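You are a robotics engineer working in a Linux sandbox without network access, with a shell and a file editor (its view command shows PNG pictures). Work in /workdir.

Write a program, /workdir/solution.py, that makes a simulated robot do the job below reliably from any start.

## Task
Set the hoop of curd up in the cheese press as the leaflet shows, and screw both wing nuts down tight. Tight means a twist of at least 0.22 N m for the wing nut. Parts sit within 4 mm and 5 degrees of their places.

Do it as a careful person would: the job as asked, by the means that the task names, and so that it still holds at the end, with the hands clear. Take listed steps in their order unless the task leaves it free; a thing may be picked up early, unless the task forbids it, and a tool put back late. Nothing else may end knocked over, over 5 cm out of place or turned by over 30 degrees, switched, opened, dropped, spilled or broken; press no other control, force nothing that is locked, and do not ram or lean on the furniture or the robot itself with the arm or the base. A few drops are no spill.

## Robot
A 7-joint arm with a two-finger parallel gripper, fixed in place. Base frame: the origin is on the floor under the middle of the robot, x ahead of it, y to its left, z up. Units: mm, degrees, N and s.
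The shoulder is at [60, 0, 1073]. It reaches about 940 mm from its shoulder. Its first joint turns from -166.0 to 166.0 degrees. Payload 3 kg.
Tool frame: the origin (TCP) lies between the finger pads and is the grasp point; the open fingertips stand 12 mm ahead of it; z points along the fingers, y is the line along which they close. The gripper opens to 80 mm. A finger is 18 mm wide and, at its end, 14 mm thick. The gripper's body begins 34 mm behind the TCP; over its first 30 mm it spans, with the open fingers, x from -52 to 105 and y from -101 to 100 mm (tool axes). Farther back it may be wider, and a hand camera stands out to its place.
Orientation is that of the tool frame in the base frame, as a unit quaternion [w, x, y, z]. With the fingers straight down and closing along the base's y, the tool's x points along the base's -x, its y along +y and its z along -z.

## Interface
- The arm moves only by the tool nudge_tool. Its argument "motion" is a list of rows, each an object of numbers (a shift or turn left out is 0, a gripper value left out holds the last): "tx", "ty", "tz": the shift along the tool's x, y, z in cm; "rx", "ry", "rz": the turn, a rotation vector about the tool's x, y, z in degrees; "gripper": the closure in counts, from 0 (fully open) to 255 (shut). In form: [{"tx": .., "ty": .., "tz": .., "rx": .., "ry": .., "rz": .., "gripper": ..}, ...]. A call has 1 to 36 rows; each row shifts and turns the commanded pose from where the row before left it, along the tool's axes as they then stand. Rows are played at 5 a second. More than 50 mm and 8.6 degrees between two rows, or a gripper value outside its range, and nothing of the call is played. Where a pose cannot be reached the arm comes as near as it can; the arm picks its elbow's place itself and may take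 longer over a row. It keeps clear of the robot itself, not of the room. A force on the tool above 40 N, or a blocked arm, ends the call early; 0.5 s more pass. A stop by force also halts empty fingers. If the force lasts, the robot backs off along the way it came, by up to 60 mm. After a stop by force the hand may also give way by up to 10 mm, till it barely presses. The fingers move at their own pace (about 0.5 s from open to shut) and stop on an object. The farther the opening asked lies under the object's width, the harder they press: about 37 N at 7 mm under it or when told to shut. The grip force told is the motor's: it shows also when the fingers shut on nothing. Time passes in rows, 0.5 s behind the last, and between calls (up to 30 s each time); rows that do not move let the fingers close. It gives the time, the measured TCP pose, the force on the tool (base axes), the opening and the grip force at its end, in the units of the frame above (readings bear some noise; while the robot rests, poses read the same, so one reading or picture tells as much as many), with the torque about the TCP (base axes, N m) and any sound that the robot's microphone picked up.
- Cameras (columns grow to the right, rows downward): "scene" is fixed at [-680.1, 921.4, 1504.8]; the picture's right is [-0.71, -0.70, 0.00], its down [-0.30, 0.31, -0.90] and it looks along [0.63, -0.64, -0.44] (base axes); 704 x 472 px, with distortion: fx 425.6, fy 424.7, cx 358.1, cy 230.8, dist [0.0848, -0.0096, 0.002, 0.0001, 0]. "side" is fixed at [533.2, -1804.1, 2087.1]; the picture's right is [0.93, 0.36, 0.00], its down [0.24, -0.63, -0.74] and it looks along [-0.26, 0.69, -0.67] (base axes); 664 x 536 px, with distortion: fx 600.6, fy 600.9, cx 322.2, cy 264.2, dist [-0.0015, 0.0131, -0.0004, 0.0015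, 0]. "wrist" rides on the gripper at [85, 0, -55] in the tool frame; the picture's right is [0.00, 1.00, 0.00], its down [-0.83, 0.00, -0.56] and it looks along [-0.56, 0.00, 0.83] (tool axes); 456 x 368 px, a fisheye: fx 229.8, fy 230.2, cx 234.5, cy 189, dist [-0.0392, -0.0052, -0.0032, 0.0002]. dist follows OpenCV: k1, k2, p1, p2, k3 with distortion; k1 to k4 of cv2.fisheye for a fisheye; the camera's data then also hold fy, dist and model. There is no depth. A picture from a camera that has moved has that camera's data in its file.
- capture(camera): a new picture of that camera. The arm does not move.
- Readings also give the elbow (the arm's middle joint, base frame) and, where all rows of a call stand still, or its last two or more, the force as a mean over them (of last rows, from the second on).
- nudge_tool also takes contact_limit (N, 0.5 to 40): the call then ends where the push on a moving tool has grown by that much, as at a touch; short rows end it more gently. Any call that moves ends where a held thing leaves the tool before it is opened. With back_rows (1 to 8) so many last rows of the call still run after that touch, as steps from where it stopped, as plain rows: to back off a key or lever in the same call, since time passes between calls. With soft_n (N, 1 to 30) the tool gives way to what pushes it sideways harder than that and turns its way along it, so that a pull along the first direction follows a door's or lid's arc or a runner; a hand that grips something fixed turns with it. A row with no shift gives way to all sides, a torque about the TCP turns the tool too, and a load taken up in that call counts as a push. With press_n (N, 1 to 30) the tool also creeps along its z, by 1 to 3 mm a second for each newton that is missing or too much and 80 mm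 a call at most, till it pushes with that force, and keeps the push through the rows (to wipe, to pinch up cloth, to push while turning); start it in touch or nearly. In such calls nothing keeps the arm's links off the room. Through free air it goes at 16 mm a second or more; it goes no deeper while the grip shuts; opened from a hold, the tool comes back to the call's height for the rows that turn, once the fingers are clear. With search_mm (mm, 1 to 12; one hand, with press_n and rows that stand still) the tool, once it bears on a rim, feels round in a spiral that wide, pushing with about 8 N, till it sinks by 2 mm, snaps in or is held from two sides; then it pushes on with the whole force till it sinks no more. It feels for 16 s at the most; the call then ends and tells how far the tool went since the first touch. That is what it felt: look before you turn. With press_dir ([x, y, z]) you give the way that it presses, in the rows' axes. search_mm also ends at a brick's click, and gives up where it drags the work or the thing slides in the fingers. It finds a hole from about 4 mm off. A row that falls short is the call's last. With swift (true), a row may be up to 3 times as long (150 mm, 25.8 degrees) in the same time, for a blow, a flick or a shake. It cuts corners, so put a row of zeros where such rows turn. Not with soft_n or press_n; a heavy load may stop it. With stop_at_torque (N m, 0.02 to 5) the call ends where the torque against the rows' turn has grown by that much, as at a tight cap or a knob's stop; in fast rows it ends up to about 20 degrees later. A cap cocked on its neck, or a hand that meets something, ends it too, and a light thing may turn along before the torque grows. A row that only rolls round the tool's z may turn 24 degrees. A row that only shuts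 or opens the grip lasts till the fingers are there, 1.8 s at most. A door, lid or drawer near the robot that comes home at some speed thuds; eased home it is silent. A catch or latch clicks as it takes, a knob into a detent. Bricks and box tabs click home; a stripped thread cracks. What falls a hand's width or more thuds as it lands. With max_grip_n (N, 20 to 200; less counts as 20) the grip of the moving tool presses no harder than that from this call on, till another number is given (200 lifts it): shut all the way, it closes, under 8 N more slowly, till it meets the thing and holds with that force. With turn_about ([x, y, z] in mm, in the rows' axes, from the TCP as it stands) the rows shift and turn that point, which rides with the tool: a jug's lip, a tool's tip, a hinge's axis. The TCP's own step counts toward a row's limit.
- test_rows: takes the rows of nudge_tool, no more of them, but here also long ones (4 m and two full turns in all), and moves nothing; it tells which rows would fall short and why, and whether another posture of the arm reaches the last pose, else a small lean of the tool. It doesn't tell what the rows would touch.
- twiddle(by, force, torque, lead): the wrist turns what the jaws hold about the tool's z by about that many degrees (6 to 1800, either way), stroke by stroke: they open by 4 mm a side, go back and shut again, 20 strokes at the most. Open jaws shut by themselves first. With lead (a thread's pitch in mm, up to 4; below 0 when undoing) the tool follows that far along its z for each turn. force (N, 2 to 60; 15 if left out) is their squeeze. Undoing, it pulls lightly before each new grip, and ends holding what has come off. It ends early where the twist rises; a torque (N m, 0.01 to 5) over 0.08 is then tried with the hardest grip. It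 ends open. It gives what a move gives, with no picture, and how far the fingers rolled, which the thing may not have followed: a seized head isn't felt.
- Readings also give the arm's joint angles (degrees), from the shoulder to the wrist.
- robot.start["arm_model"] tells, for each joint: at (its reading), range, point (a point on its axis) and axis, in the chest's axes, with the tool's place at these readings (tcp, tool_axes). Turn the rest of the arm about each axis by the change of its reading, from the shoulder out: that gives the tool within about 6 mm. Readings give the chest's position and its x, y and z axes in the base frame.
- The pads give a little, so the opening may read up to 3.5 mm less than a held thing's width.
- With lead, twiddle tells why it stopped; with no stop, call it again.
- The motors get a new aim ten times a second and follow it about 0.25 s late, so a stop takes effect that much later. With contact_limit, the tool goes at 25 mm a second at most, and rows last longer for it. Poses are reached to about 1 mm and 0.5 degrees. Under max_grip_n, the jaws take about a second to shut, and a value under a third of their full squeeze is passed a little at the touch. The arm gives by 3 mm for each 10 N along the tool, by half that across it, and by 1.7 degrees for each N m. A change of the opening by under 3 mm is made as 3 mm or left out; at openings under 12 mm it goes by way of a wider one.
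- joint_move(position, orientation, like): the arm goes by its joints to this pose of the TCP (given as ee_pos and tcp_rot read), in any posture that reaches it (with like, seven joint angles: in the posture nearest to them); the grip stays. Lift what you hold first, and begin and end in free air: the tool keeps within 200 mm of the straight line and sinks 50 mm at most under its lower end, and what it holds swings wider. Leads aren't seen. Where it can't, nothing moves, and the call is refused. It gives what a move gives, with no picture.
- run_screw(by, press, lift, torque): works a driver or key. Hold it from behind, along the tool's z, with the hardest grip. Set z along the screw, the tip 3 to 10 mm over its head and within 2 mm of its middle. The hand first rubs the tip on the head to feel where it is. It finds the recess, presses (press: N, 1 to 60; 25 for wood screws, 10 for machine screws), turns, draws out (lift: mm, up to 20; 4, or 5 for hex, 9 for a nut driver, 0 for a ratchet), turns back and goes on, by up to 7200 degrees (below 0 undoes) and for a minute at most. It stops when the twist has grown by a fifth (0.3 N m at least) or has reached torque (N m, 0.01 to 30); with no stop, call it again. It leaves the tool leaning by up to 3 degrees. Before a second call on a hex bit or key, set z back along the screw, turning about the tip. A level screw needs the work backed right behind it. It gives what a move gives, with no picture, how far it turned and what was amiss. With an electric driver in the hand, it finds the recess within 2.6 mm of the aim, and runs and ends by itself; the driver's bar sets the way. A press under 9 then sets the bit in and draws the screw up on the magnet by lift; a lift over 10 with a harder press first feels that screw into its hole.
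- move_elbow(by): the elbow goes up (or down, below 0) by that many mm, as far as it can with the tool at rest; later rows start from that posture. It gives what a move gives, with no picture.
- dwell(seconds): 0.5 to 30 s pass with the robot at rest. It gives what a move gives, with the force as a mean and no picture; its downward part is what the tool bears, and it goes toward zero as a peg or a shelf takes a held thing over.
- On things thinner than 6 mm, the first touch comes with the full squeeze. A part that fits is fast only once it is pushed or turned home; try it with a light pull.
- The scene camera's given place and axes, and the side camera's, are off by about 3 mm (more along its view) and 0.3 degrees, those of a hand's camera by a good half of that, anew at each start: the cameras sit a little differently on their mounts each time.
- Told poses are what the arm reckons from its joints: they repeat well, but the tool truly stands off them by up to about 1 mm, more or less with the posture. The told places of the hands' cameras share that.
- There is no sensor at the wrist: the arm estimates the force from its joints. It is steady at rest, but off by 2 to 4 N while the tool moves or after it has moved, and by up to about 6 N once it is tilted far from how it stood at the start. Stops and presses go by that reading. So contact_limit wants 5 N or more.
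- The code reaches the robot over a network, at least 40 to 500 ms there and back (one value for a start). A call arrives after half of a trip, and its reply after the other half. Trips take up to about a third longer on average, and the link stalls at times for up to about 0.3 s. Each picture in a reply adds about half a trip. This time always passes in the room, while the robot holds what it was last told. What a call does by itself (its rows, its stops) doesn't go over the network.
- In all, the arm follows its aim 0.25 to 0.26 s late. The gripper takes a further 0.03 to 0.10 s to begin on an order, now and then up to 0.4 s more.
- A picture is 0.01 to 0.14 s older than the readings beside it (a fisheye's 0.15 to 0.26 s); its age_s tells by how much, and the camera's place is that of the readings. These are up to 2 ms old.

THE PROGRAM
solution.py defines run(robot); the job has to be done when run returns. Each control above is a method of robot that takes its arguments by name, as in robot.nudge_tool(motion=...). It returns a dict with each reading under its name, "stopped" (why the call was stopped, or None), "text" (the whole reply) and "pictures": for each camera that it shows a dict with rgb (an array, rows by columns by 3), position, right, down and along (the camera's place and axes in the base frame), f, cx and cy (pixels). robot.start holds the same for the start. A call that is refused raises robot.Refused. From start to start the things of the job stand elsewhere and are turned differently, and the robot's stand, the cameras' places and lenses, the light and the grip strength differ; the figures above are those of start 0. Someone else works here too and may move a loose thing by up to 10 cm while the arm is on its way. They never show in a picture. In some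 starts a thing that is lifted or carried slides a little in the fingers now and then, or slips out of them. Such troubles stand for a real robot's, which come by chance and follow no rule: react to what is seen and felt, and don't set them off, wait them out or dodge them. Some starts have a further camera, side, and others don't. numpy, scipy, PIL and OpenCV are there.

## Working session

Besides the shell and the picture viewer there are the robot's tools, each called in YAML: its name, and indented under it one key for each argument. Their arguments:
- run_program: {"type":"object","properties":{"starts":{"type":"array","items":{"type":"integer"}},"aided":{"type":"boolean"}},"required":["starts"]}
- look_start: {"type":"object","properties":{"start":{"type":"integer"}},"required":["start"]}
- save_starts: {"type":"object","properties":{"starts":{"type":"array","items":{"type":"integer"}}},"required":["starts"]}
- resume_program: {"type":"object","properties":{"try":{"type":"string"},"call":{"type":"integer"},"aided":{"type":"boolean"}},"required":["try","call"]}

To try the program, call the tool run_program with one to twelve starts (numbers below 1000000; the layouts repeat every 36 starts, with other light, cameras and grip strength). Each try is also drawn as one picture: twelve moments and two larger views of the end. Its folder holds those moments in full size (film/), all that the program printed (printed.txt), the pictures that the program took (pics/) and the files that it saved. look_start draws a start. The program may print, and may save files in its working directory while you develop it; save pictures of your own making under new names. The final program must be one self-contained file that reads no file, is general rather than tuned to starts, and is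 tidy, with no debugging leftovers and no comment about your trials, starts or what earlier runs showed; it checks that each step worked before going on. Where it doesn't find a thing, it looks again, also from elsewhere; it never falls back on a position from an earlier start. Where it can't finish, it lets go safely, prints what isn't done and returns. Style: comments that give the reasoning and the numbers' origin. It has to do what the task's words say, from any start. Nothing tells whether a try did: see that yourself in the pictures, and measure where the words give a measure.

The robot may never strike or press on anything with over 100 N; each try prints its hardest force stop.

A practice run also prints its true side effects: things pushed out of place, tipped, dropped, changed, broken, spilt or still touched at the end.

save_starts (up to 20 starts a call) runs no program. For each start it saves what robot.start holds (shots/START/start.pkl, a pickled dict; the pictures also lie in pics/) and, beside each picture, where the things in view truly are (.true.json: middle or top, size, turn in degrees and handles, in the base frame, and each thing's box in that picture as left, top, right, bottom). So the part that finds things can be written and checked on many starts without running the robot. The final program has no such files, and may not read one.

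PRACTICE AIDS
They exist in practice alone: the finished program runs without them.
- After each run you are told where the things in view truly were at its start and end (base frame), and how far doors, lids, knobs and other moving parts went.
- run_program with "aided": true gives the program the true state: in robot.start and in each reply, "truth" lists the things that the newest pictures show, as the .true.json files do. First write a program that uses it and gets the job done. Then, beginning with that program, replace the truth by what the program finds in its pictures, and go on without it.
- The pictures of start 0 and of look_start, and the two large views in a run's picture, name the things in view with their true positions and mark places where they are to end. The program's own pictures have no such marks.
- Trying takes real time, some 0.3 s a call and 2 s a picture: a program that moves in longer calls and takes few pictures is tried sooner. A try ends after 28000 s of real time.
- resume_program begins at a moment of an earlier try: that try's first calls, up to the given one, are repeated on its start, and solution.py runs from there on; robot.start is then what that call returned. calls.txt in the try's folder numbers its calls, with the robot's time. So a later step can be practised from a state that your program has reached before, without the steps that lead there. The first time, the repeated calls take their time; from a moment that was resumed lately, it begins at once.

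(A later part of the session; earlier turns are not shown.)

resume_program:
  try: "039_start185"
  call: 437
  aided: true

```text
start 185: the program ran to its end; ended at 763 s after 11 calls; force stops 0; side effects: none; picture: runs/041_start185/film.png
truly, at the start (base frame, mm): press base middle [484.0, 378.0, 862.0], turned -45.0 degrees; drip pan middle [382.0, 530.0, 760.0], turned -45.0 degrees; drain cup middle [297.0, 417.0, 766.0], turned -45.0 degrees; cheese hoop middle [268.0, 610.0, 797.0], turned 150.0 degrees; follower disc middle [767.0, 159.0, 767.0], turned 35.0 degrees; pusher block middle [627.0, 101.0, 770.0], turned -17.0 degrees; cross bar middle [412.0, 276.0, 761.0], turned -62.0 degrees; press spring middle [663.0, 337.0, 767.0], turned -90.0 degrees; brass collar middle [537.0, 219.0, 768.0], turned -45.0 degrees; press spring middle [741.0, 252.0, 767.0], turned 132.0 degrees; brass collar middle [576.0, 180.0, 768.0], turned -45.0 degrees; wing nut middle [647.0, 12.0, 752.0], turned -117.0 degrees; wing nut middle [552.0, 150.0, 764.0], turned 123.0 degrees
truly, at the end (base frame, mm): press base middle [484.0, 378.0, 862.0], turned -45.0 degrees; drip pan middle [485.0, 377.0, 785.0], turned -12.0 degrees; drain cup middle [484.0, 379.0, 795.0], turned -28.0 degrees; cheese hoop middle [485.0, 378.0, 831.0], turned 134.0 degrees; follower disc middle [485.0, 378.0, 866.0], turned 4.0 degrees; pusher block middle [485.0, 378.0, 888.0], turned -17.0 degrees; cross bar middle [485.0, 379.0, 915.0], turned -45.0 degrees; press spring middle [427.0, 436.0, 939.0], turned -90.0 degrees; brass collar middle [427.0, 436.0, 958.0], turned -41.0 degrees; press spring middle [543.0, 320.0, 939.0], turned 133.0 degrees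; brass collar middle [543.0, 320.0, 958.0], turned -45.0 degrees; wing nut middle [380.0, 295.0, 764.0], turned -85.0 degrees; wing nut middle [330.0, 498.0, 764.0], turned 32.0 degrees; parts board middle [456.0, 350.0, 755.0], turned -45.0 degrees; leaflet middle [633.0, 543.0, 873.0], turned -44.0 degrees; lamp chimney middle [506.0, 400.0, 601.0], turned -45.0 degrees
start [427.7 433.7 982.6] lean 0.1 q7 -58 gap 18.9 F [-2.6  1.6 -3.8] Tz -0.02 19.5 stopped in row 5: the force on the tool changed by as much as was asked; the commanded pose now lies on the row's line, as far along as the tool got [([484.0, 378.0, 862.0], 0, -45.0), ([427.0, 436.0, 983.0], 0, -46.0)]
stroke [427.9 433.  985.7] lean 0.6 q7 -21 gap 18.9 F [-0.7 -0.8 -0.7] Tz -0.11 20.0 None [([484.0, 378.0, 862.0], 0, -45.0), ([428.0, 436.0, 983.0], 0, -85.0)]
stroke [428.1 432.9 985.8] lean 0.7 q7 17 gap 18.9 F [-1.1  0.5 -0.9] Tz -0.14 20.5 None [([484.0, 378.0, 862.0], 0, -45.0), ([430.0, 435.0, 983.0], 1, -125.0)]
stroke [428.1 432.5 985.8] lean 1.0 q7 55 gap 18.9 F [-0.3  0.1  1.4] Tz -0.1 19.9 None [([484.0, 378.0, 862.0], 0, -45.0), ([431.0, 433.0, 983.0], 1, -165.0)]
stroke [427.9 432.7 985.8] lean 0.7 q7 95 gap 18.9 F [-1.2 -1.6 -0.4] Tz -0.11 19.8 None [([484.0, 378.0, 862.0], 0, -45.0), ([430.0, 431.0, 983.0], 1, 155.0)]
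open [427.8 432.7 984.8] lean 0.7 q7 95 gap 30.1 F [-0.4 -0.2 -1.1] Tz -0.04 0.0 None [([484.0, 378.0, 862.0], 0, -45.0)]
```

```bash
cd /workdir && wc -l src/*.py && cat src/80_job.py
```

```text
   208 src/10_geometry.py
    94 src/20_parts.py
   181 src/30_arm.py
   201 src/40_room.py
   202 src/50_view.py
    94 src/55_fit.py
   206 src/58_find.py
   129 src/60_grips.py
   242 src/70_scene.py
   641 src/80_job.py
  2198 total


# ---------------------------------------------------------------- the job

TOUCH = 6           # N; the force reading is off by up to 4 N while the arm moves
PITCH = 1.25        # mm per turn of the rods' M8 thread
COLLAR_TOP = 210.0
FREE_RUN = 1980     # degrees; a nut meets its collar after 6.5 mm, or 1870 degrees, and binds 290 later
SLACK = (336, 120)  # degrees; from their collars, the first nut binds after 430 or more, the second after 190
WING_GAP = 22.0     # the hub is 20 mm wide; at this opening the wings bear on the fingers after 42 degrees
BINDING = 0.45      # N m as read; a nut that is still pressing the stack together reads up to this
TIGHT = 0.6         # only one that has bound hard reads this, and with the reading's error of 0.2 it is well over 0.22


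class Job:
    def __init__(self, robot):
        self.arm = Arm(robot)
        self.scene = Scene(robot, self.arm)
        self.held = self.grip = None    # the part in the hand, in the tool's axes, and how it is held
        self.spun = []                  # the nuts that have had their free run
        self.slack = {}                 # degrees by which a nut can surely turn before it binds

    # ------------------------------------------------------------ choosing

    def seat(self, step):
        kind, x, z, entry, host = step
        pose = self.scene.base.pose @ Pose((x, 0, z))
        for thing in self.scene.stack:
            if thing.kind is host:
                off = level(thing.pose.p - pose.p)      # half a millimetre of the play goes toward the press's middle
                pose += unit(off) * max(0, norm(off) - 0.5)
        return Seat(kind, pose, entry - z)

    def rests(self, thing, rest):
        """Seats on free spots of the mat, near the robot, for a part tilted so. Small parts go only a short way."""
        scene, kind, found = self.scene, thing.kind, []
        tree = scene.room(thing).tree
        roll = heading(thing.pose.R[2, 1::-1]) if 45 < thing.tilt < 170 else 0      # a lying part keeps its upper side up
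        for spot in scene.board.pose @ grid(steps(280, 40), [-124] * (kind is BAR) + [-100, -65], [0]):
            pose = scene.finder.lay(kind, scene.board.pose.R @ spin(0, rest) @ spin(2, roll), spot).pose
            free, roomy = tree.query(pose @ kind.skin[::3] + Z * 10)[0].min(), tree.query(spot + Z * 100)[0]   # for part and hand
            if free > 8:
                way = norm(spot - self.arm.chain.shoulder) + 0.6 * (kind in RIDERS) * norm(spot - thing.middle)
                cost = way - 6 * min(free, 10 if kind is BAR else 45) - 9 * min(roomy, 120)
                found.append((cost, Seat(kind, pose, in_press=False)))
        return [seat for _, seat in sorted(found, key=lambda f: f[0])[:2]]

    def carry_plan(self, room, q, start, grip, held, seat, repose):
        """The tool's pose at the seat and the steps that lead to the hover over it, or None."""
        body, plans = Body(grip.width, held), []
        for tool in itertools.islice(seat.tools(room, grip, held.pose, start), 8):
            plan = room.plan(q, start, [seat.hover(tool), tool, seat.away(tool)], body, repose)
            if plan:
                plans.append((plan[1][6], tool, plan[0]))
                # A nut has to be turned a good way before the first change of grip.
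                if held.kind is not NUT or not seat.in_press or -130 < plan[1][6] < -60:
                    return plans[-1][1:]
        return min(plans, key=lambda p: abs(p[0] + 110))[1:] if plans else None

    def holds(self, thing, room, seats):
        """Yields (grip, opening, pose to look from, pose to grip at) for the ways to take a part, the best first."""
        rest, fitting = self.scene.room(thing), {}

        def appraise(grip):
            tool = grip.on(thing)
            for extra, gap, back in ((0, 17, -tool.axis), (1, 17, Z), (3, 9, -tool.axis), (4, 9, Z)):
                before, gap = tool + back * 55, grip.width + gap
                clear = room.clear([tool, before], Body(gap))
                if clear >= 0:
                    if grip.family not in fitting:
                        fitting[grip.family] = any(any(seat.tools(rest, grip, grip.held, tool)) for seat in seats)
                    postures = fitting[grip.family] and room.postures(tool)
                    if postures and rest.clear([tool, self.lifted(thing, tool)], Body(grip.width)) >= 0:
                        return (extra + postures[0][0] + 1.2 * max(0, 3.5 - clear)
                                + 0.08 * max(0, room.chain.stretch(tool) - 680), (grip, gap, before, tool))
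                    break
            return None

        candidates, flat = [], thing.kind is NUT and thing.tilt > 45
        for grip in grips(thing.kind):
            R = thing.pose.R @ grip.tool.R
            suits = bool(grip.felt) == flat and (grip.cost < SHIFT_ONLY or not seats[0].in_press)
            if suits and R[2, 2] < -0.4 and abs(R[2, 1]) < 0.36 and room.chain.reaches(thing.pose @ grip.tool):
                candidates.append((grip.cost + 0.08 * angle(R[:, 2], -Z) + 0.025 * norm(rotvec(R @ self.arm.aim.R.T)), grip))
        return best_first(candidates, appraise)

    def choose(self, thing, seats):
        """A way to take the part that also lets the hand set it into one of the seats: (hold, seat, steps) or None."""
        room, rest = self.scene.room(), self.scene.room(thing)
        for count, hold in enumerate(itertools.islice(self.holds(thing, room, seats), 25)):
            grip, gap, before, tool = hold
            lifted = self.lifted(thing, tool)
            plan = room.plan(self.arm.q, self.arm.aim, [before, tool, lifted], Body(min(gap, self.arm.gap)))
            for seat in seats if plan else ():
                if self.carry_plan(rest, plan[1], lifted, grip, Thing(thing.kind, grip.held), seat, count > 2):
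                    return hold, seat, plan[0]
        return None

    def lifted(self, thing, tool):
        """40 mm up, which clears the pegs, or out of the press; at full stretch it draws in on the way."""
        height = (self.scene.base.pose.inv() @ thing.pose.p)[2]
        entry = next(step[3] for step in STEPS if step[0] is thing.kind) if height > 20 else 0
        return rise(self.arm.chain, tool, tool.p[2] + max(40, entry + 12 - height))[-1]

    def decide(self, things, step):
        """(part, hold, seat, steps): straight into the press if that can be done, else to a better place on the mat."""
        # Near the mat the hand can't tip a part by a full right angle, but a squat one rights itself: the nut
        # from up to 49 degrees, the block from 45.
        for rest in (None, 0, 20, 35, 90, 75):
            for thing in things:
                if rest and (thing.tilt < 45 or thing.kind is SPRING and rest != 90):
                    continue
                seats = [self.seat(step)] if rest is None else self.rests(thing, rest)
                choice = seats and self.choose(thing, seats)
                if choice:
                    return (thing, *choice)
        return None

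    # ------------------------------------------------------------ taking and setting down

    def reach(self, step):
        """Bring the open hand before a part for this step, and look at it from there: (part, grip, pose to grip at, seat)."""
        arm, scene, seen, inspected = self.arm, self.scene, None, None
        for _ in range(8):
            things = [seen] if seen else sorted(scene.wanted(step[0]),
                                                key=lambda t: (t.tilt > 45, norm(t.middle - self.seat(step).pose.p)))
            if not things:
                raise Trouble(f"the {step[0].name} isn't in sight")
            choice = self.decide(things, step)
            thing = choice[0] if choice else things[0]
            # How a block or a nut lies is hard to tell from afar, and a wrong guess may seem to allow no grip.
            if (not choice or thing.tilt > 45 and thing.kind is not SPRING) \
                    and not (inspected and norm(inspected.pose.gap_to(thing.pose)) < 20):
                seen = inspected = scene.inspect(thing)
                continue
            if not choice:
                self.shove(thing)
                seen = inspected = scene.inspect(thing)
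                continue
            _, (grip, gap, before, tool), seat, plan = choice
            if gap < arm.gap - 3:
                arm.jaws(gap)
            arm.travel(plan)
            if gap > arm.gap + 3:
                arm.jaws(gap)
            seen = scene.relocate(thing, [scene.look()])
            if seen:
                move = thing.pose.gap_to(seen.pose)
                shifted = grip.on(seen)
                before = shifted + (before.p - tool.p)
                if norm(move[:3]) < 12 and norm(move[3:]) < 12 and scene.room().clear([shifted, before], Body(gap)) > -1:
                    arm.line(before.toward(shifted, 0.2))
                    return seen, grip, shifted, seat
        raise Trouble(f"the {step[0].name} isn't where it was seen")

    def shoves(self, thing):
        """(heading, length) of the pushes that keep a part on level ground, those that end in the open first."""
        scene, rest, skin, found = self.scene, self.scene.room(thing), thing.pose @ thing.kind.skin, []
        headings = range(0, 360, 15)
        if thing.kind is BAR:       # it would swing round unless it is pushed along or squarely across
            headings = heading(thing.pose.R[:, 0]) + np.array([90, 270] if thing.tilt > 45 else [0, 90, 180, 270])
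        for degrees, length in itertools.product(headings, (20, 40, 80)):
            way = spin(2, degrees) @ X
            there, middle = skin + way * length, thing.middle + way * length
            free = [rest.tree.query(skin + way * d)[0].min() for d in np.arange(0, length + 1, 10)]
            if scene.finder.on_table(there).all() and np.ptp(rest.floor(np.vstack([thing.middle, there]))) < 1 \
                    and min(free) > min(3, free[0] - 1):
                roomy = min(free[-1], 30) + 0.3 * min(rest.tree.query(middle + Z * 90)[0], 120)     # for fingers and hand
                found.append((0.05 * norm(middle - self.arm.chain.shoulder) + 0.1 * length - roomy, degrees, length))
        return [f[1:] for f in sorted(found)]

    def shove(self, thing):
        """Push a part that can't be gripped as it lies, with the shut fingers. A bar on its side is pushed over."""
        arm, body, skin = self.arm, Body(0), thing.pose @ thing.kind.skin
        room, rest = self.scene.room(), self.scene.room(thing)
        grounds = [skin[:, 2].max() - 8] if thing.kind is BAR and thing.tilt > 45 else [rest.top - BOARD_THICK, rest.top]
        for (degrees, length), lean, z, yaw in itertools.product(self.shoves(thing), (0, 20, -20), grounds, (0, 180, 90, 270)):
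            way = spin(2, degrees) @ X
            # The shut fingers reach 9 mm from their middle one way, and up to 21 the other.
            behind = level(thing.middle) + way * (((skin - thing.middle) @ way).min() - (26 if yaw % 180 else 14))
            start = Pose(behind + Z * (z + 1.5 + 0.16 * abs(lean)), spin(2, degrees + yaw) @ DOWN @ spin(1, lean)) @ Pose(Z * -12)
            over, end = start + Z * 55, start + way * (length + 5)
            if skin[:, 2].max() > z + 7 and room.clear([start, over], body) >= 0 \
                    and rest.clear([start, end, end + Z * 55], body) >= 0:
                plan = room.plan(arm.q, arm.aim, [over, start, end], body)
                if plan:
                    arm.jaws(0)
                    arm.travel(plan[0])
                    self.approach(start)
                    arm.line(end, mm=3, contact_limit=TOUCH + 2)
                    thing.pose += way * max(0, (arm.tool.p - start.p) @ way - 5)
                    arm.line(arm.aim + way * -5)
                    arm.line(arm.aim + Z * 55)
                    return
        raise Trouble(f"no way to grip the {thing.kind.name}")

    def pick(self, step):
        """Take a part for this step, and tell where it is to go."""
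        arm = self.arm
        thing, grip, tool, seat = self.reach(step)
        gap = arm.gap
        self.approach(tool)
        if grip.felt:
            arm.line(arm.aim + Z * -(grip.felt + 3), mm=1, contact_limit=TOUCH)
        # Shut at full force, a finger that meets the part first may ram it into the mat. A lying nut is only
        # ever held softly: a hard squeeze would flick it off its wings' tips.
        shut = all(arm.play([0], max_grip_n=newtons) for newtons in ((20,) if grip.felt else (20, 200)))
        if not shut:
            arm.jaws(gap)
            raise Trouble(f"stopped while gripping: {arm.stopped}")
        self.scene.loose.remove(thing)
        # The pads centre and square the part; along them it stays where it stood.
        miss = arm.tool.inv() @ thing.pose @ grip.tool
        self.held = Thing(thing.kind, Pose(miss.p * [1, 0, 1], spin(1, rotvec(miss.R)[1])) @ grip.held)
        self.grip = grip
        self.check_grip(gap)
        lifted = self.lifted(thing, arm.aim)
        try:
            arm.travel([self.low_way(lifted, seat) or between(arm.aim, lifted, mm=10, ease=True)])
        finally:
            self.check_grip(gap)
        return seat

    def low_way(self, lifted, seat):
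        """Poses that carry the part just gripped low over the mat, to its seat there or to a spot by the press; or None.

        What slips out high up bounces about as far as it fell, so the hand should rise only far from the table's edges."""
        arm, scene, held, room = self.arm, self.scene, self.held, self.scene.room()
        for repose in (False, True) if held.kind not in (PAN, CUP, HOOP) else ():
            choice = self.carry_plan(room, arm.q, lifted, self.grip, held, seat, repose)
            if choice:
                break
        else:
            return None
        tool, body, middle = choice[0], Body(self.grip.width, held), held.pose @ held.kind.middle
        goal = seat.hover(tool) @ middle
        spots = [(0, goal)]
        if seat.in_press:
            spots = [(norm(level(spot - goal)) + 0.2 * norm(spot - arm.aim @ middle)
                      + 1.5 * max(0, goal[2] - spot[2] - scene.finder.inside(spot)), spot)
                     for spot in scene.board.pose @ grid(steps(240, 40), [-80, -40, 0, 40], [0])]
        # 32 mm clear the pegs, and 45 every small part, also one that hasn't been found yet.
        heights = (15, 32, 45, 75) if len(scene.stack + scene.loose) + 1 == len(STEPS) else (45, 75)
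        ends = [(cost + 1.5 * height + extra, Pose(level(spot - R @ middle) + Z * (room.top + height - (body.load @ R[2]).min()), R))
                for cost, spot in spots for height in heights for extra, R in ((0, tool.R), (40, arm.aim.R))]
< truncated lines 258-347 >
...w, bar)
            yaw = (twist(self.scene.base.pose.R @ bar.R.T) + degrees + 90) % 180 - 90
            if norm(off) < 0.4 and abs(yaw) < 0.17 and angle(bar.axis, Z) < 0.8:
                break
            step = Pose(hole + off, spin(2, yaw) @ swing(bar.axis, Z)) @ Pose(-hole)
            arm.line(arm.aim.toward(step @ arm.aim + Z * (z - (step @ bar).p[2]), 0.75))

    def thread_bar(self):
        """Ease the bar over the rods' ends and the step where their thread ends. True if it passed both.

        Its holes have a millimetre of play. The far one can't be seen, so where the bar catches it is tried
        again, then 1.1 mm to either side. It is pushed only 4.5 mm on: more would cant it in the pads."""
        arm, found = self.arm, 0.0
        for z in self.scene.base.pose.p[2] + np.array([ROD_TOP, THREAD_END]):
            for found in found + np.array([0, 0, 0.4, -0.4]):
                self.centre_bar(z + 3, found)
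                arm.line(arm.aim + Z * (z - 4.5 - (arm.tool @ self.held.pose).p[2]), mm=1.5, contact_limit=TOUCH)
                self.check_grip()
                self.look_at_held()
                if (arm.tool @ self.held.pose @ [X * -ROD_X, X * ROD_X])[:, 2].max() < z - 2.2:
                    break
            else:
                return False
        return True

    def lower(self, tool, seat):
        """Lower the part into its seat. True if the hand may let go.

        Most parts are lowered till they bear. The bar would rock on the block and wedge on the rods if one
        end were pushed, so it and what goes on it are only brought to their height. So is a nut that
        goes on the mat: a push would lever its wings' tips out of the pads."""
        arm, kind = self.arm, seat.kind
        if seat.in_press:
            arm.line(tool + Z * (seat.depth + 4))
            if kind is not BAR:
                arm.settle(tool + Z * (seat.depth + 4), 0.3, 0.5)
            elif self.thread_bar():
                tool = arm.tool + Z * (seat.pose.p - arm.tool @ self.held.pose.p)[2]
            else:
                return False
        end = 0.5 if kind in ((BAR, SPRING, COLLAR) if seat.in_press else (NUT,)) else -4
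        searched, over, stalls = kind is BAR or not seat.in_press, np.inf, 0
        while stalls < 2:
            arm.line(arm.aim + Z * (tool.p[2] + end - arm.tool.p[2]), mm=3, contact_limit=TOUCH)
            self.check_grip()
            before, over = over, arm.tool.p[2] - tool.p[2]
            if over < (min(3.0, 0.5 * seat.depth) if seat.in_press else 5):
                return True
            stalls += over > before - 3
            if over > seat.depth - 4.5 and not searched:
                searched = True
                arm.play([arm.aim] * 2, press_n=3, search_mm=4, press_dir=(arm.aim.R.T @ -Z).tolist())
        # What is well on its rod, but canted by the grip, slides home when it is let go.
        return seat.in_press and kind in (SPRING, COLLAR) and over < seat.depth - 8

    def lift(self, z):
        """Raise the hand gently, since what sticks on the rods would lift the press. True if it came up."""
        arm = self.arm
        return any(arm.line(arm.aim + Z * (z - arm.aim.p[2]), mm=5, contact_limit=TOUCH + 1) for _ in range(4))

    def set_down(self, step, seat):
        """Bring the held part to rest in a seat. The hand still holds it."""
        for _ in range(4):
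            tool, seat = self.line_up(step, seat)
            if self.lower(tool, seat) or not self.lift(seat.hover(tool).p[2]):
                return seat
        raise Trouble(f"the {seat.kind.name} doesn't go into its place")

    def let_go(self, seat):
        """Open the hand and draw it back. Returns the part where it was left."""
        arm = self.arm
        thing = Thing(seat.kind, arm.tool @ self.held.pose)
        R = thing.pose.R if thing.tilt > 45 else swing(thing.pose.axis, Z) @ thing.pose.R
        if seat.in_press:
            thing.pose = Pose(level(thing.pose.p) + Z * seat.pose.p[2], R)
        else:
            thing = self.scene.finder.lay(seat.kind, R, thing.middle)
        self.held = None
        arm.line(arm.aim + Z * 0.7)     # so that the pads don't drag on it
        arm.jaws(self.grip.release)
        arm.line(seat.away(arm.aim), mm=10)
        return thing

    def sits_right(self, step, thing, least=LIKELY):
        """Look at a part in the press, and enter it there if it sits right. A narrow score wants a look from elsewhere too."""
        scene, seen, evidence = self.scene, None, 0.0
        x, y, _ = scene.board.pose.inv() @ thing.middle
        in_press = scene.base.pose.inv() @ thing.pose
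        rides = thing.kind in RIDERS    # till the nuts are down, the bar's ends may be 7 mm up or down
        scene.stack.append(thing)
        for yaw in (None, 50, -50):
            for view in [scene.look()] if yaw is None else scene.look_from([(x, y - 15, 300, yaw, OPEN)]):
                scene.sight_press([view])
                score = scene.sight_seated([view], thing)
                off = thing.pose.p - scene.base.pose @ (step[1], 0, step[2])
                if norm(off[:2]) < 3.8 and abs(off[2]) < (9 if rides else 3.5) and thing.tilt < (15 if rides else 4.5):
                    evidence += max(0, score - least)
                if evidence > 0.06:
                    return True
                seen = Thing(thing.kind, thing.pose) if score > SURE else seen
                thing.pose = scene.base.pose @ in_press
        scene.stack.remove(thing)
        scene.loose += [seen] if seen else []
        return False

    def put_in(self, step):
        """Bring a part into the press; one that can't go straight in is first set down on the mat."""
        for _ in range(4):
            seat = self.pick(step)
            try:
                seat = self.set_down(step, seat)
            except Trouble:
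                if not self.held and seat.in_press:     # it slipped out, maybe right over its seat
                    self.free_hand()
                    if self.sits_right(step, Thing(seat.kind, seat.pose), SURE - 0.1):
                        return
                raise
            if seat.in_press and seat.kind is NUT:
                self.start_thread()
            thing = self.let_go(seat)
            if not seat.in_press:
                self.scene.loose.append(thing)
            elif self.sits_right(step, thing):
                return
            else:
                raise Trouble(f"the {thing.kind.name} doesn't sit right")
        raise Trouble(f"the {step[0].name} stays out of reach")

    # ------------------------------------------------------------ the nuts

    def start_thread(self):
        """Give the held nut half a turn about its own axis, so that it can't fall off the rod's end."""
        arm, room = self.arm, self.scene.room()
        centre = arm.aim @ self.held.pose.p
        stroke = [Pose(centre - Z * PITCH * a / 360, spin(2, -a)) @ Pose(-centre) @ arm.aim for a in np.arange(1, 23) * 180 / 22]
        while stroke and room.trace(arm.q, stroke, 15) is None:
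            stroke.pop()
        arm.play(stroke, stop_at_torque=0.5)

    def hover_nut(self, nut, lead=0):
        """Go over a nut on its rod, turned ahead of it by some degrees. Returns the pose to grip it at."""
        arm, room = self.arm, self.scene.room()
        tools = [Pose(nut.pose.p, spin(2, heading(nut.pose.R[:, 0]) - lead + a)) @ HUB_GRIP for a in (0, 180)]
        plans = [(tool, *plan) for tool in tools
                 for plan in [room.plan(arm.q, arm.aim, [tool + Z * 45, tool], Body(arm.gap))] if plan]
        if not plans:
            raise Trouble("no way to a nut on its rod")
        tool, moves, _ = min(plans, key=lambda plan: (len(plan[1]), abs(plan[2][6] - arm.q[6])))
        arm.travel(moves)
        return tool

    def sight_nut(self, nut):
        """Look at a nut from two opposite sides, so that the camera's errors cancel. True if it is on its rod."""
        arm, scene = self.arm, self.scene
        self.hover_nut(nut)
        arm.jaws(40)
        views = [scene.look()]
        arm.play(arm.roll(np.clip(180 if arm.q[6] < -45 else -180, -190 - arm.q[6], 100 - arm.q[6]), 22.5))
        views.append(scene.look())
        scene.sight_press(views)
        return scene.sight_seated(views, nut) > LIKELY

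    def grip_nut(self, nut, gap, lead=0):
        """Close the jaws round the hub of a nut that has just been sighted, down to an opening."""
        tool = self.hover_nut(nut, lead)
        self.approach(tool)
        self.arm.settle(tool)
        self.arm.jaws(gap)

    def wind(self, degrees, step, gap):
        """Turn the nut between the jaws, with a change of grip after each half turn. Tells how far, if the twist stopped it."""
        arm, turned = self.arm, 0.0
        while turned < degrees - 1:
            if arm.q[6] > 45:   # the wrist's last joint ends at 119 degrees; at 58 mm the jaws pass the wings
                back = arm.roll(-180, 22.5)
                arm.play([58] + back + [back[-1], gap])
            if not 15 < arm.gap < 40:
                raise Trouble("the hand lost the nut")
            stroke, before = min(degrees - turned, 36 * step, 70 - arm.q[6]), arm.tool
            growth = max(0.15, BINDING - arm.torque[2])     # the stop counts from the reading at the call's start
            if not arm.play(arm.roll(stroke, step, PITCH * stroke / 360), stop_at_torque=growth) or arm.torque[2] > BINDING:
                return turned + (10 - twist(arm.tool.R @ before.R.T)) % 360 - 10
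            turned += stroke
        return None

    def leave_nut(self, nut):
        arm = self.arm
        nut.pose = arm.tool @ HUB_GRIP.inv()
        arm.jaws(40)
        arm.line(arm.aim + Z * 45, mm=10)

    def run_down(self, nut):
        """Spin a nut down to its collar by count, and check by its height that it has taken the thread."""
        for _ in range(6):
            if not self.sight_nut(nut):
                self.scene.stack.remove(nut)
                raise Trouble("the nut isn't on its rod")
            over = (self.scene.base.pose.inv() @ nut.pose.p)[2] - COLLAR_TOP
            if over < 1.8:
                return
            self.grip_nut(nut, 0)
            self.wind((over - 0.5) / PITCH * 360 if nut in self.spun else FREE_RUN - 180, 22.5, 0)
            self.spun.append(nut)
            self.leave_nut(nut)
        raise Trouble("the nut doesn't take the thread")

    def tighten(self, nut):
        """Turn a nut slowly by its wings till it binds hard. Tells how far it was turned.

        The jaws stay just clear of the hub, whose slipping in the pads would read like a tight nut. The
        press isn't fixed: from 0.5 to 0.9 N m, by the mat's grip, it turns along, and the reading may
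        not show it. So a picture follows each stroke, and once the slack is used up the strokes are short."""
        arm, scene, turned = self.arm, self.scene, 0.0
        if not self.sight_nut(nut):
            raise Trouble("a nut can't be seen on its rod")
        self.grip_nut(nut, WING_GAP, 30)
        scene.follow_press(scene.look(), nut.pose.p)
        slack = self.slack.pop(nut, 0)
        while turned < 1800:
            stroke = 24 if turned < slack and arm.torque[2] < 0.3 else 5
            stopped_at = self.wind(stroke, 2.0, WING_GAP)
            turned += stroke if stopped_at is None else stopped_at + 3
            for _ in range(0 if stopped_at is None else 6):
                arm.rest()
                if arm.torque[2] >= TIGHT:
                    break
                arm.play(arm.roll(0.6, 0.6))
            if scene.follow_press(scene.look(), nut.pose.p) > 1.5 or arm.torque[2] >= TIGHT:
                self.leave_nut(nut)
                return turned
        self.leave_nut(nut)
        raise Trouble("a nut doesn't bind")

    # ------------------------------------------------------------ the whole

    def free_hand(self):
        """After trouble: set down what is held, open the jaws and draw back."""
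        arm = self.arm
        for rest in (0, 90):
            for seat in self.rests(Thing(self.held.kind, arm.tool @ self.held.pose), rest) if self.held else ():
                try:
                    if self.held:
                        self.scene.loose.append(self.let_go(self.set_down(None, seat)))
                except Trouble:
                    pass
        if self.held:       # no way to a free spot: lower it where it is, till it bears on something
            arm.line(arm.aim + Z * (self.scene.base.pose.p[2] - BOARD_THICK - arm.aim.p[2]), mm=5, contact_limit=TOUCH)
            self.held = None
            arm.jaws(self.grip.release)
        elif arm.reply["grasp_force"] > 10:     # still on a nut's hub
            arm.jaws(58)
        if arm.chain.reaches(arm.aim + arm.aim.axis * -30):
            arm.line(arm.aim + arm.aim.axis * -30, mm=5, contact_limit=TOUCH + 4)

    def attempt(self, name, action, *arguments):
        """Do one thing; after trouble, look at everything anew and try again."""
        for tries_left in range(5, -1, -1):
            try:
                return action(*arguments)
            except Trouble as trouble:
                print(f"{name}: {trouble}")
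                self.free_hand()
                if not tries_left:
                    raise
                self.scene.survey()

    def do_step(self, number):
        stack = self.scene.stack
        if len(stack) == number:
            self.put_in(STEPS[number])
        if stack[number].kind is NUT:
            self.run_down(stack[number])

    def work(self):
        self.scene.begin()
        for number, step in enumerate(STEPS):
            self.attempt(step[0].name, self.do_step, number)
        # The bar rocks on the block, so both nuts bind together. One that turned on a good way after
        # the other was tightened may have shifted the stack, so then the other is tried again.
        nuts = sorted(self.scene.stack[-2:], key=lambda t: -t.pose.p[2])
        self.slack = dict(zip(nuts, SLACK))
        for i, nut in enumerate(nuts * 2):
            if self.attempt("tightening", self.tighten, nut) < 45 and i > 0:
                break

    def stand_clear(self):
        arm = self.arm
        if self.held:
            self.free_hand()
        if self.scene.base:
            room, body = self.scene.room(), Body(arm.gap)
            plan = room.plan(arm.q, arm.aim, [room.hub(arm.aim, body) + Z * 30], body)
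            if plan:
                arm.travel(plan[0])


def run(robot):
    job = Job(robot)
    try:
        job.work()
    except (Trouble, robot.Refused) as trouble:
        left = [step[0].name for step in STEPS[len(job.scene.stack):]] + ["tightening the nuts"]
        print(f"Stopped: {trouble}. Not done: {', '.join(left)}.")
    try:
        job.stand_clear()
    except (Trouble, robot.Refused) as trouble:
        print(f"The hand couldn't move away: {trouble}.")
```

```bash
cd /workdir && sed -n 228,350p src/80_job.py
```

```text
        arm, scene, held, room = self.arm, self.scene, self.held, self.scene.room()
        for repose in (False, True) if held.kind not in (PAN, CUP, HOOP) else ():
            choice = self.carry_plan(room, arm.q, lifted, self.grip, held, seat, repose)
            if choice:
                break
        else:
            return None
        tool, body, middle = choice[0], Body(self.grip.width, held), held.pose @ held.kind.middle
        goal = seat.hover(tool) @ middle
        spots = [(0, goal)]
        if seat.in_press:
            spots = [(norm(level(spot - goal)) + 0.2 * norm(spot - arm.aim @ middle)
                      + 1.5 * max(0, goal[2] - spot[2] - scene.finder.inside(spot)), spot)
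                     for spot in scene.board.pose @ grid(steps(240, 40), [-80, -40, 0, 40], [0])]
        # 32 mm clear the pegs, and 45 every small part, also one that hasn't been found yet.
        heights = (15, 32, 45, 75) if len(scene.stack + scene.loose) + 1 == len(STEPS) else (45, 75)
        ends = [(cost + 1.5 * height + extra, Pose(level(spot - R @ middle) + Z * (room.top + height - (body.load @ R[2]).min()), R))
                for cost, spot in spots for height in heights for extra, R in ((0, tool.R), (40, arm.aim.R))]
        routes = (room.low_route(arm.q, arm.aim, end, body) for _, end in sorted(ends, key=lambda e: e[0])
                  if not seat.in_press or room.clear([end, end + Z * 130], body) >= SPARE)
        for poses, q in itertools.islice(filter(None, routes), 3):
            if self.carry_plan(room, q, poses[-1], self.grip, held, seat, repose):
                return poses
        return None

    def approach(self, tool):
        """Go to a grip with open jaws, ready to stop at a touch."""
        arm, start = self.arm, self.arm.aim
        for _ in range(2):      # a stop in free air is the force reading's noise, so try once more
            if arm.line(tool, mm=5, contact_limit=TOUCH):
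                return arm.settle(tool, 0.8, 1.0)
            if norm(arm.tool.p - tool.p) < 3:       # a fingertip on the table
                return arm.line(arm.aim + Z * 0.8)
        arm.line(start)
        raise Trouble("the fingers met something on their way to a grip")

    def check_grip(self, gap=None):
        """The opening reads up to 3.5 mm under the width of what is held, and 0 on nothing."""
        if not max(self.grip.width - 4, 1.0) < self.arm.gap < self.grip.width + 3 or self.arm.reply["grasp_force"] < 8:
            name, self.held = self.held.kind.name, None
            self.arm.jaws(gap or self.grip.release)
            raise Trouble(f"the {name} isn't in the fingers")

    def look_at_held(self):
        """Take a picture, and from it how the part lies in the fingers now."""
        view = self.scene.look()
        thing, score = self.scene.sight_held(view, self.held)
        if score > LIKELY:
            self.held.pose = view.tool.inv() @ thing.pose
        view.hand.append(thing)
        return view

    def line_up(self, step, seat):
        """Carry the part to the hover over its seat and centre it by sight. Returns the tool's pose at the seat."""
        arm, scene, tool, aside = self.arm, self.scene, None, []
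        for _ in range(5):
            room = scene.room()
            if tool is None or room.clear([tool, seat.hover(tool)], Body(self.grip.width)) < -1.5:
                choice = self.carry_plan(room, arm.q, arm.aim, self.grip, self.held, seat, False) \
                    or self.carry_plan(room, arm.q, arm.aim, self.grip, self.held, seat, True)
                if not choice:
                    raise Trouble(f"no way to bring the {seat.kind.name} to its place")
                tool = choice[0]
                try:
                    arm.travel(choice[1])
                finally:
                    self.check_grip()
            else:
                arm.line(seat.hover(tool))
                self.check_grip()
            if seat.in_press and seat.kind is BAR and not aside:
                aside = self.look_aside()
            view = self.look_at_held()
            if seat.in_press:
                if not scene.sight_press(aside + [view]):
                    raise Trouble("the press isn't where it was")
                seat = self.seat(step)
            now = view.tool @ self.held.pose
            turns = (0, 180) if seat.kind is BAR else [twist(now.R @ seat.pose.R.T)]
            tool = min((seat.turned(a) @ self.held.pose.inv() for a in turns), key=lambda t: norm(view.tool.gap_to(t)[3:]))
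            off = view.tool.gap_to(seat.hover(tool))
            if norm(off[:3]) < 5 and norm(off[3:]) < 4 or not seat.in_press:
                return tool, seat
        raise Trouble(f"the {seat.kind.name} doesn't keep still in the fingers")

    def look_aside(self):
        """The held bar hides the far rod, so the press's turn is taken from a picture from beside the hover."""
        arm, scene, hover = self.arm, self.scene, self.arm.aim
        across = scene.base.pose.R[:, 1] * np.sign(scene.base.pose.R[:, 1] @ (arm.chain.shoulder - hover.p))
        aside, room = hover + 75 * across + 25 * Z, scene.room()
        if room.trace(arm.q, between(hover, aside)) is None or room.clear([hover, aside], Body(arm.gap, self.held)) < 0:
            return []
        arm.line(aside)
        self.check_grip()
        view = self.look_at_held()
        arm.line(hover)
        self.check_grip()
        return [view]

    def centre_bar(self, z, degrees):
        """Bring the held bar to a height, level, with its near hole on the rod and turned so against the press."""
        arm = self.arm
        arm.line(arm.aim + Z * (z - (arm.tool @ self.held.pose).p[2]), mm=3, contact_limit=TOUCH)
        for _ in range(5):
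            self.check_grip()
            view = self.look_at_held()
            bar = view.hand.pop().pose
            hole, off = self.scene.sight_rod(view, bar)
            yaw = (twist(self.scene.base.pose.R @ bar.R.T) + degrees + 90) % 180 - 90
            if norm(off) < 0.4 and abs(yaw) < 0.17 and angle(bar.axis, Z) < 0.8:
                break
            step = Pose(hole + off, spin(2, yaw) @ swing(bar.axis, Z)) @ Pose(-hole)
            arm.line(arm.aim.toward(step @ arm.aim + Z * (z - (step @ bar).p[2]), 0.75))

    def thread_bar(self):
        """Ease the bar over the rods' ends and the step where their thread ends. True if it passed both.

        Its holes have a millimetre of play. The far one can't be seen, so where the bar catches it is tried
        again, then 1.1 mm to either side. It is pushed only 4.5 mm on: more would cant it in the pads."""
        arm, found = self.arm, 0.0
        for z in self.scene.base.pose.p[2] + np.array([ROD_TOP, THREAD_END]):
            for found in found + np.array([0, 0, 0.4, -0.4]):
                self.centre_bar(z + 3, found)
```

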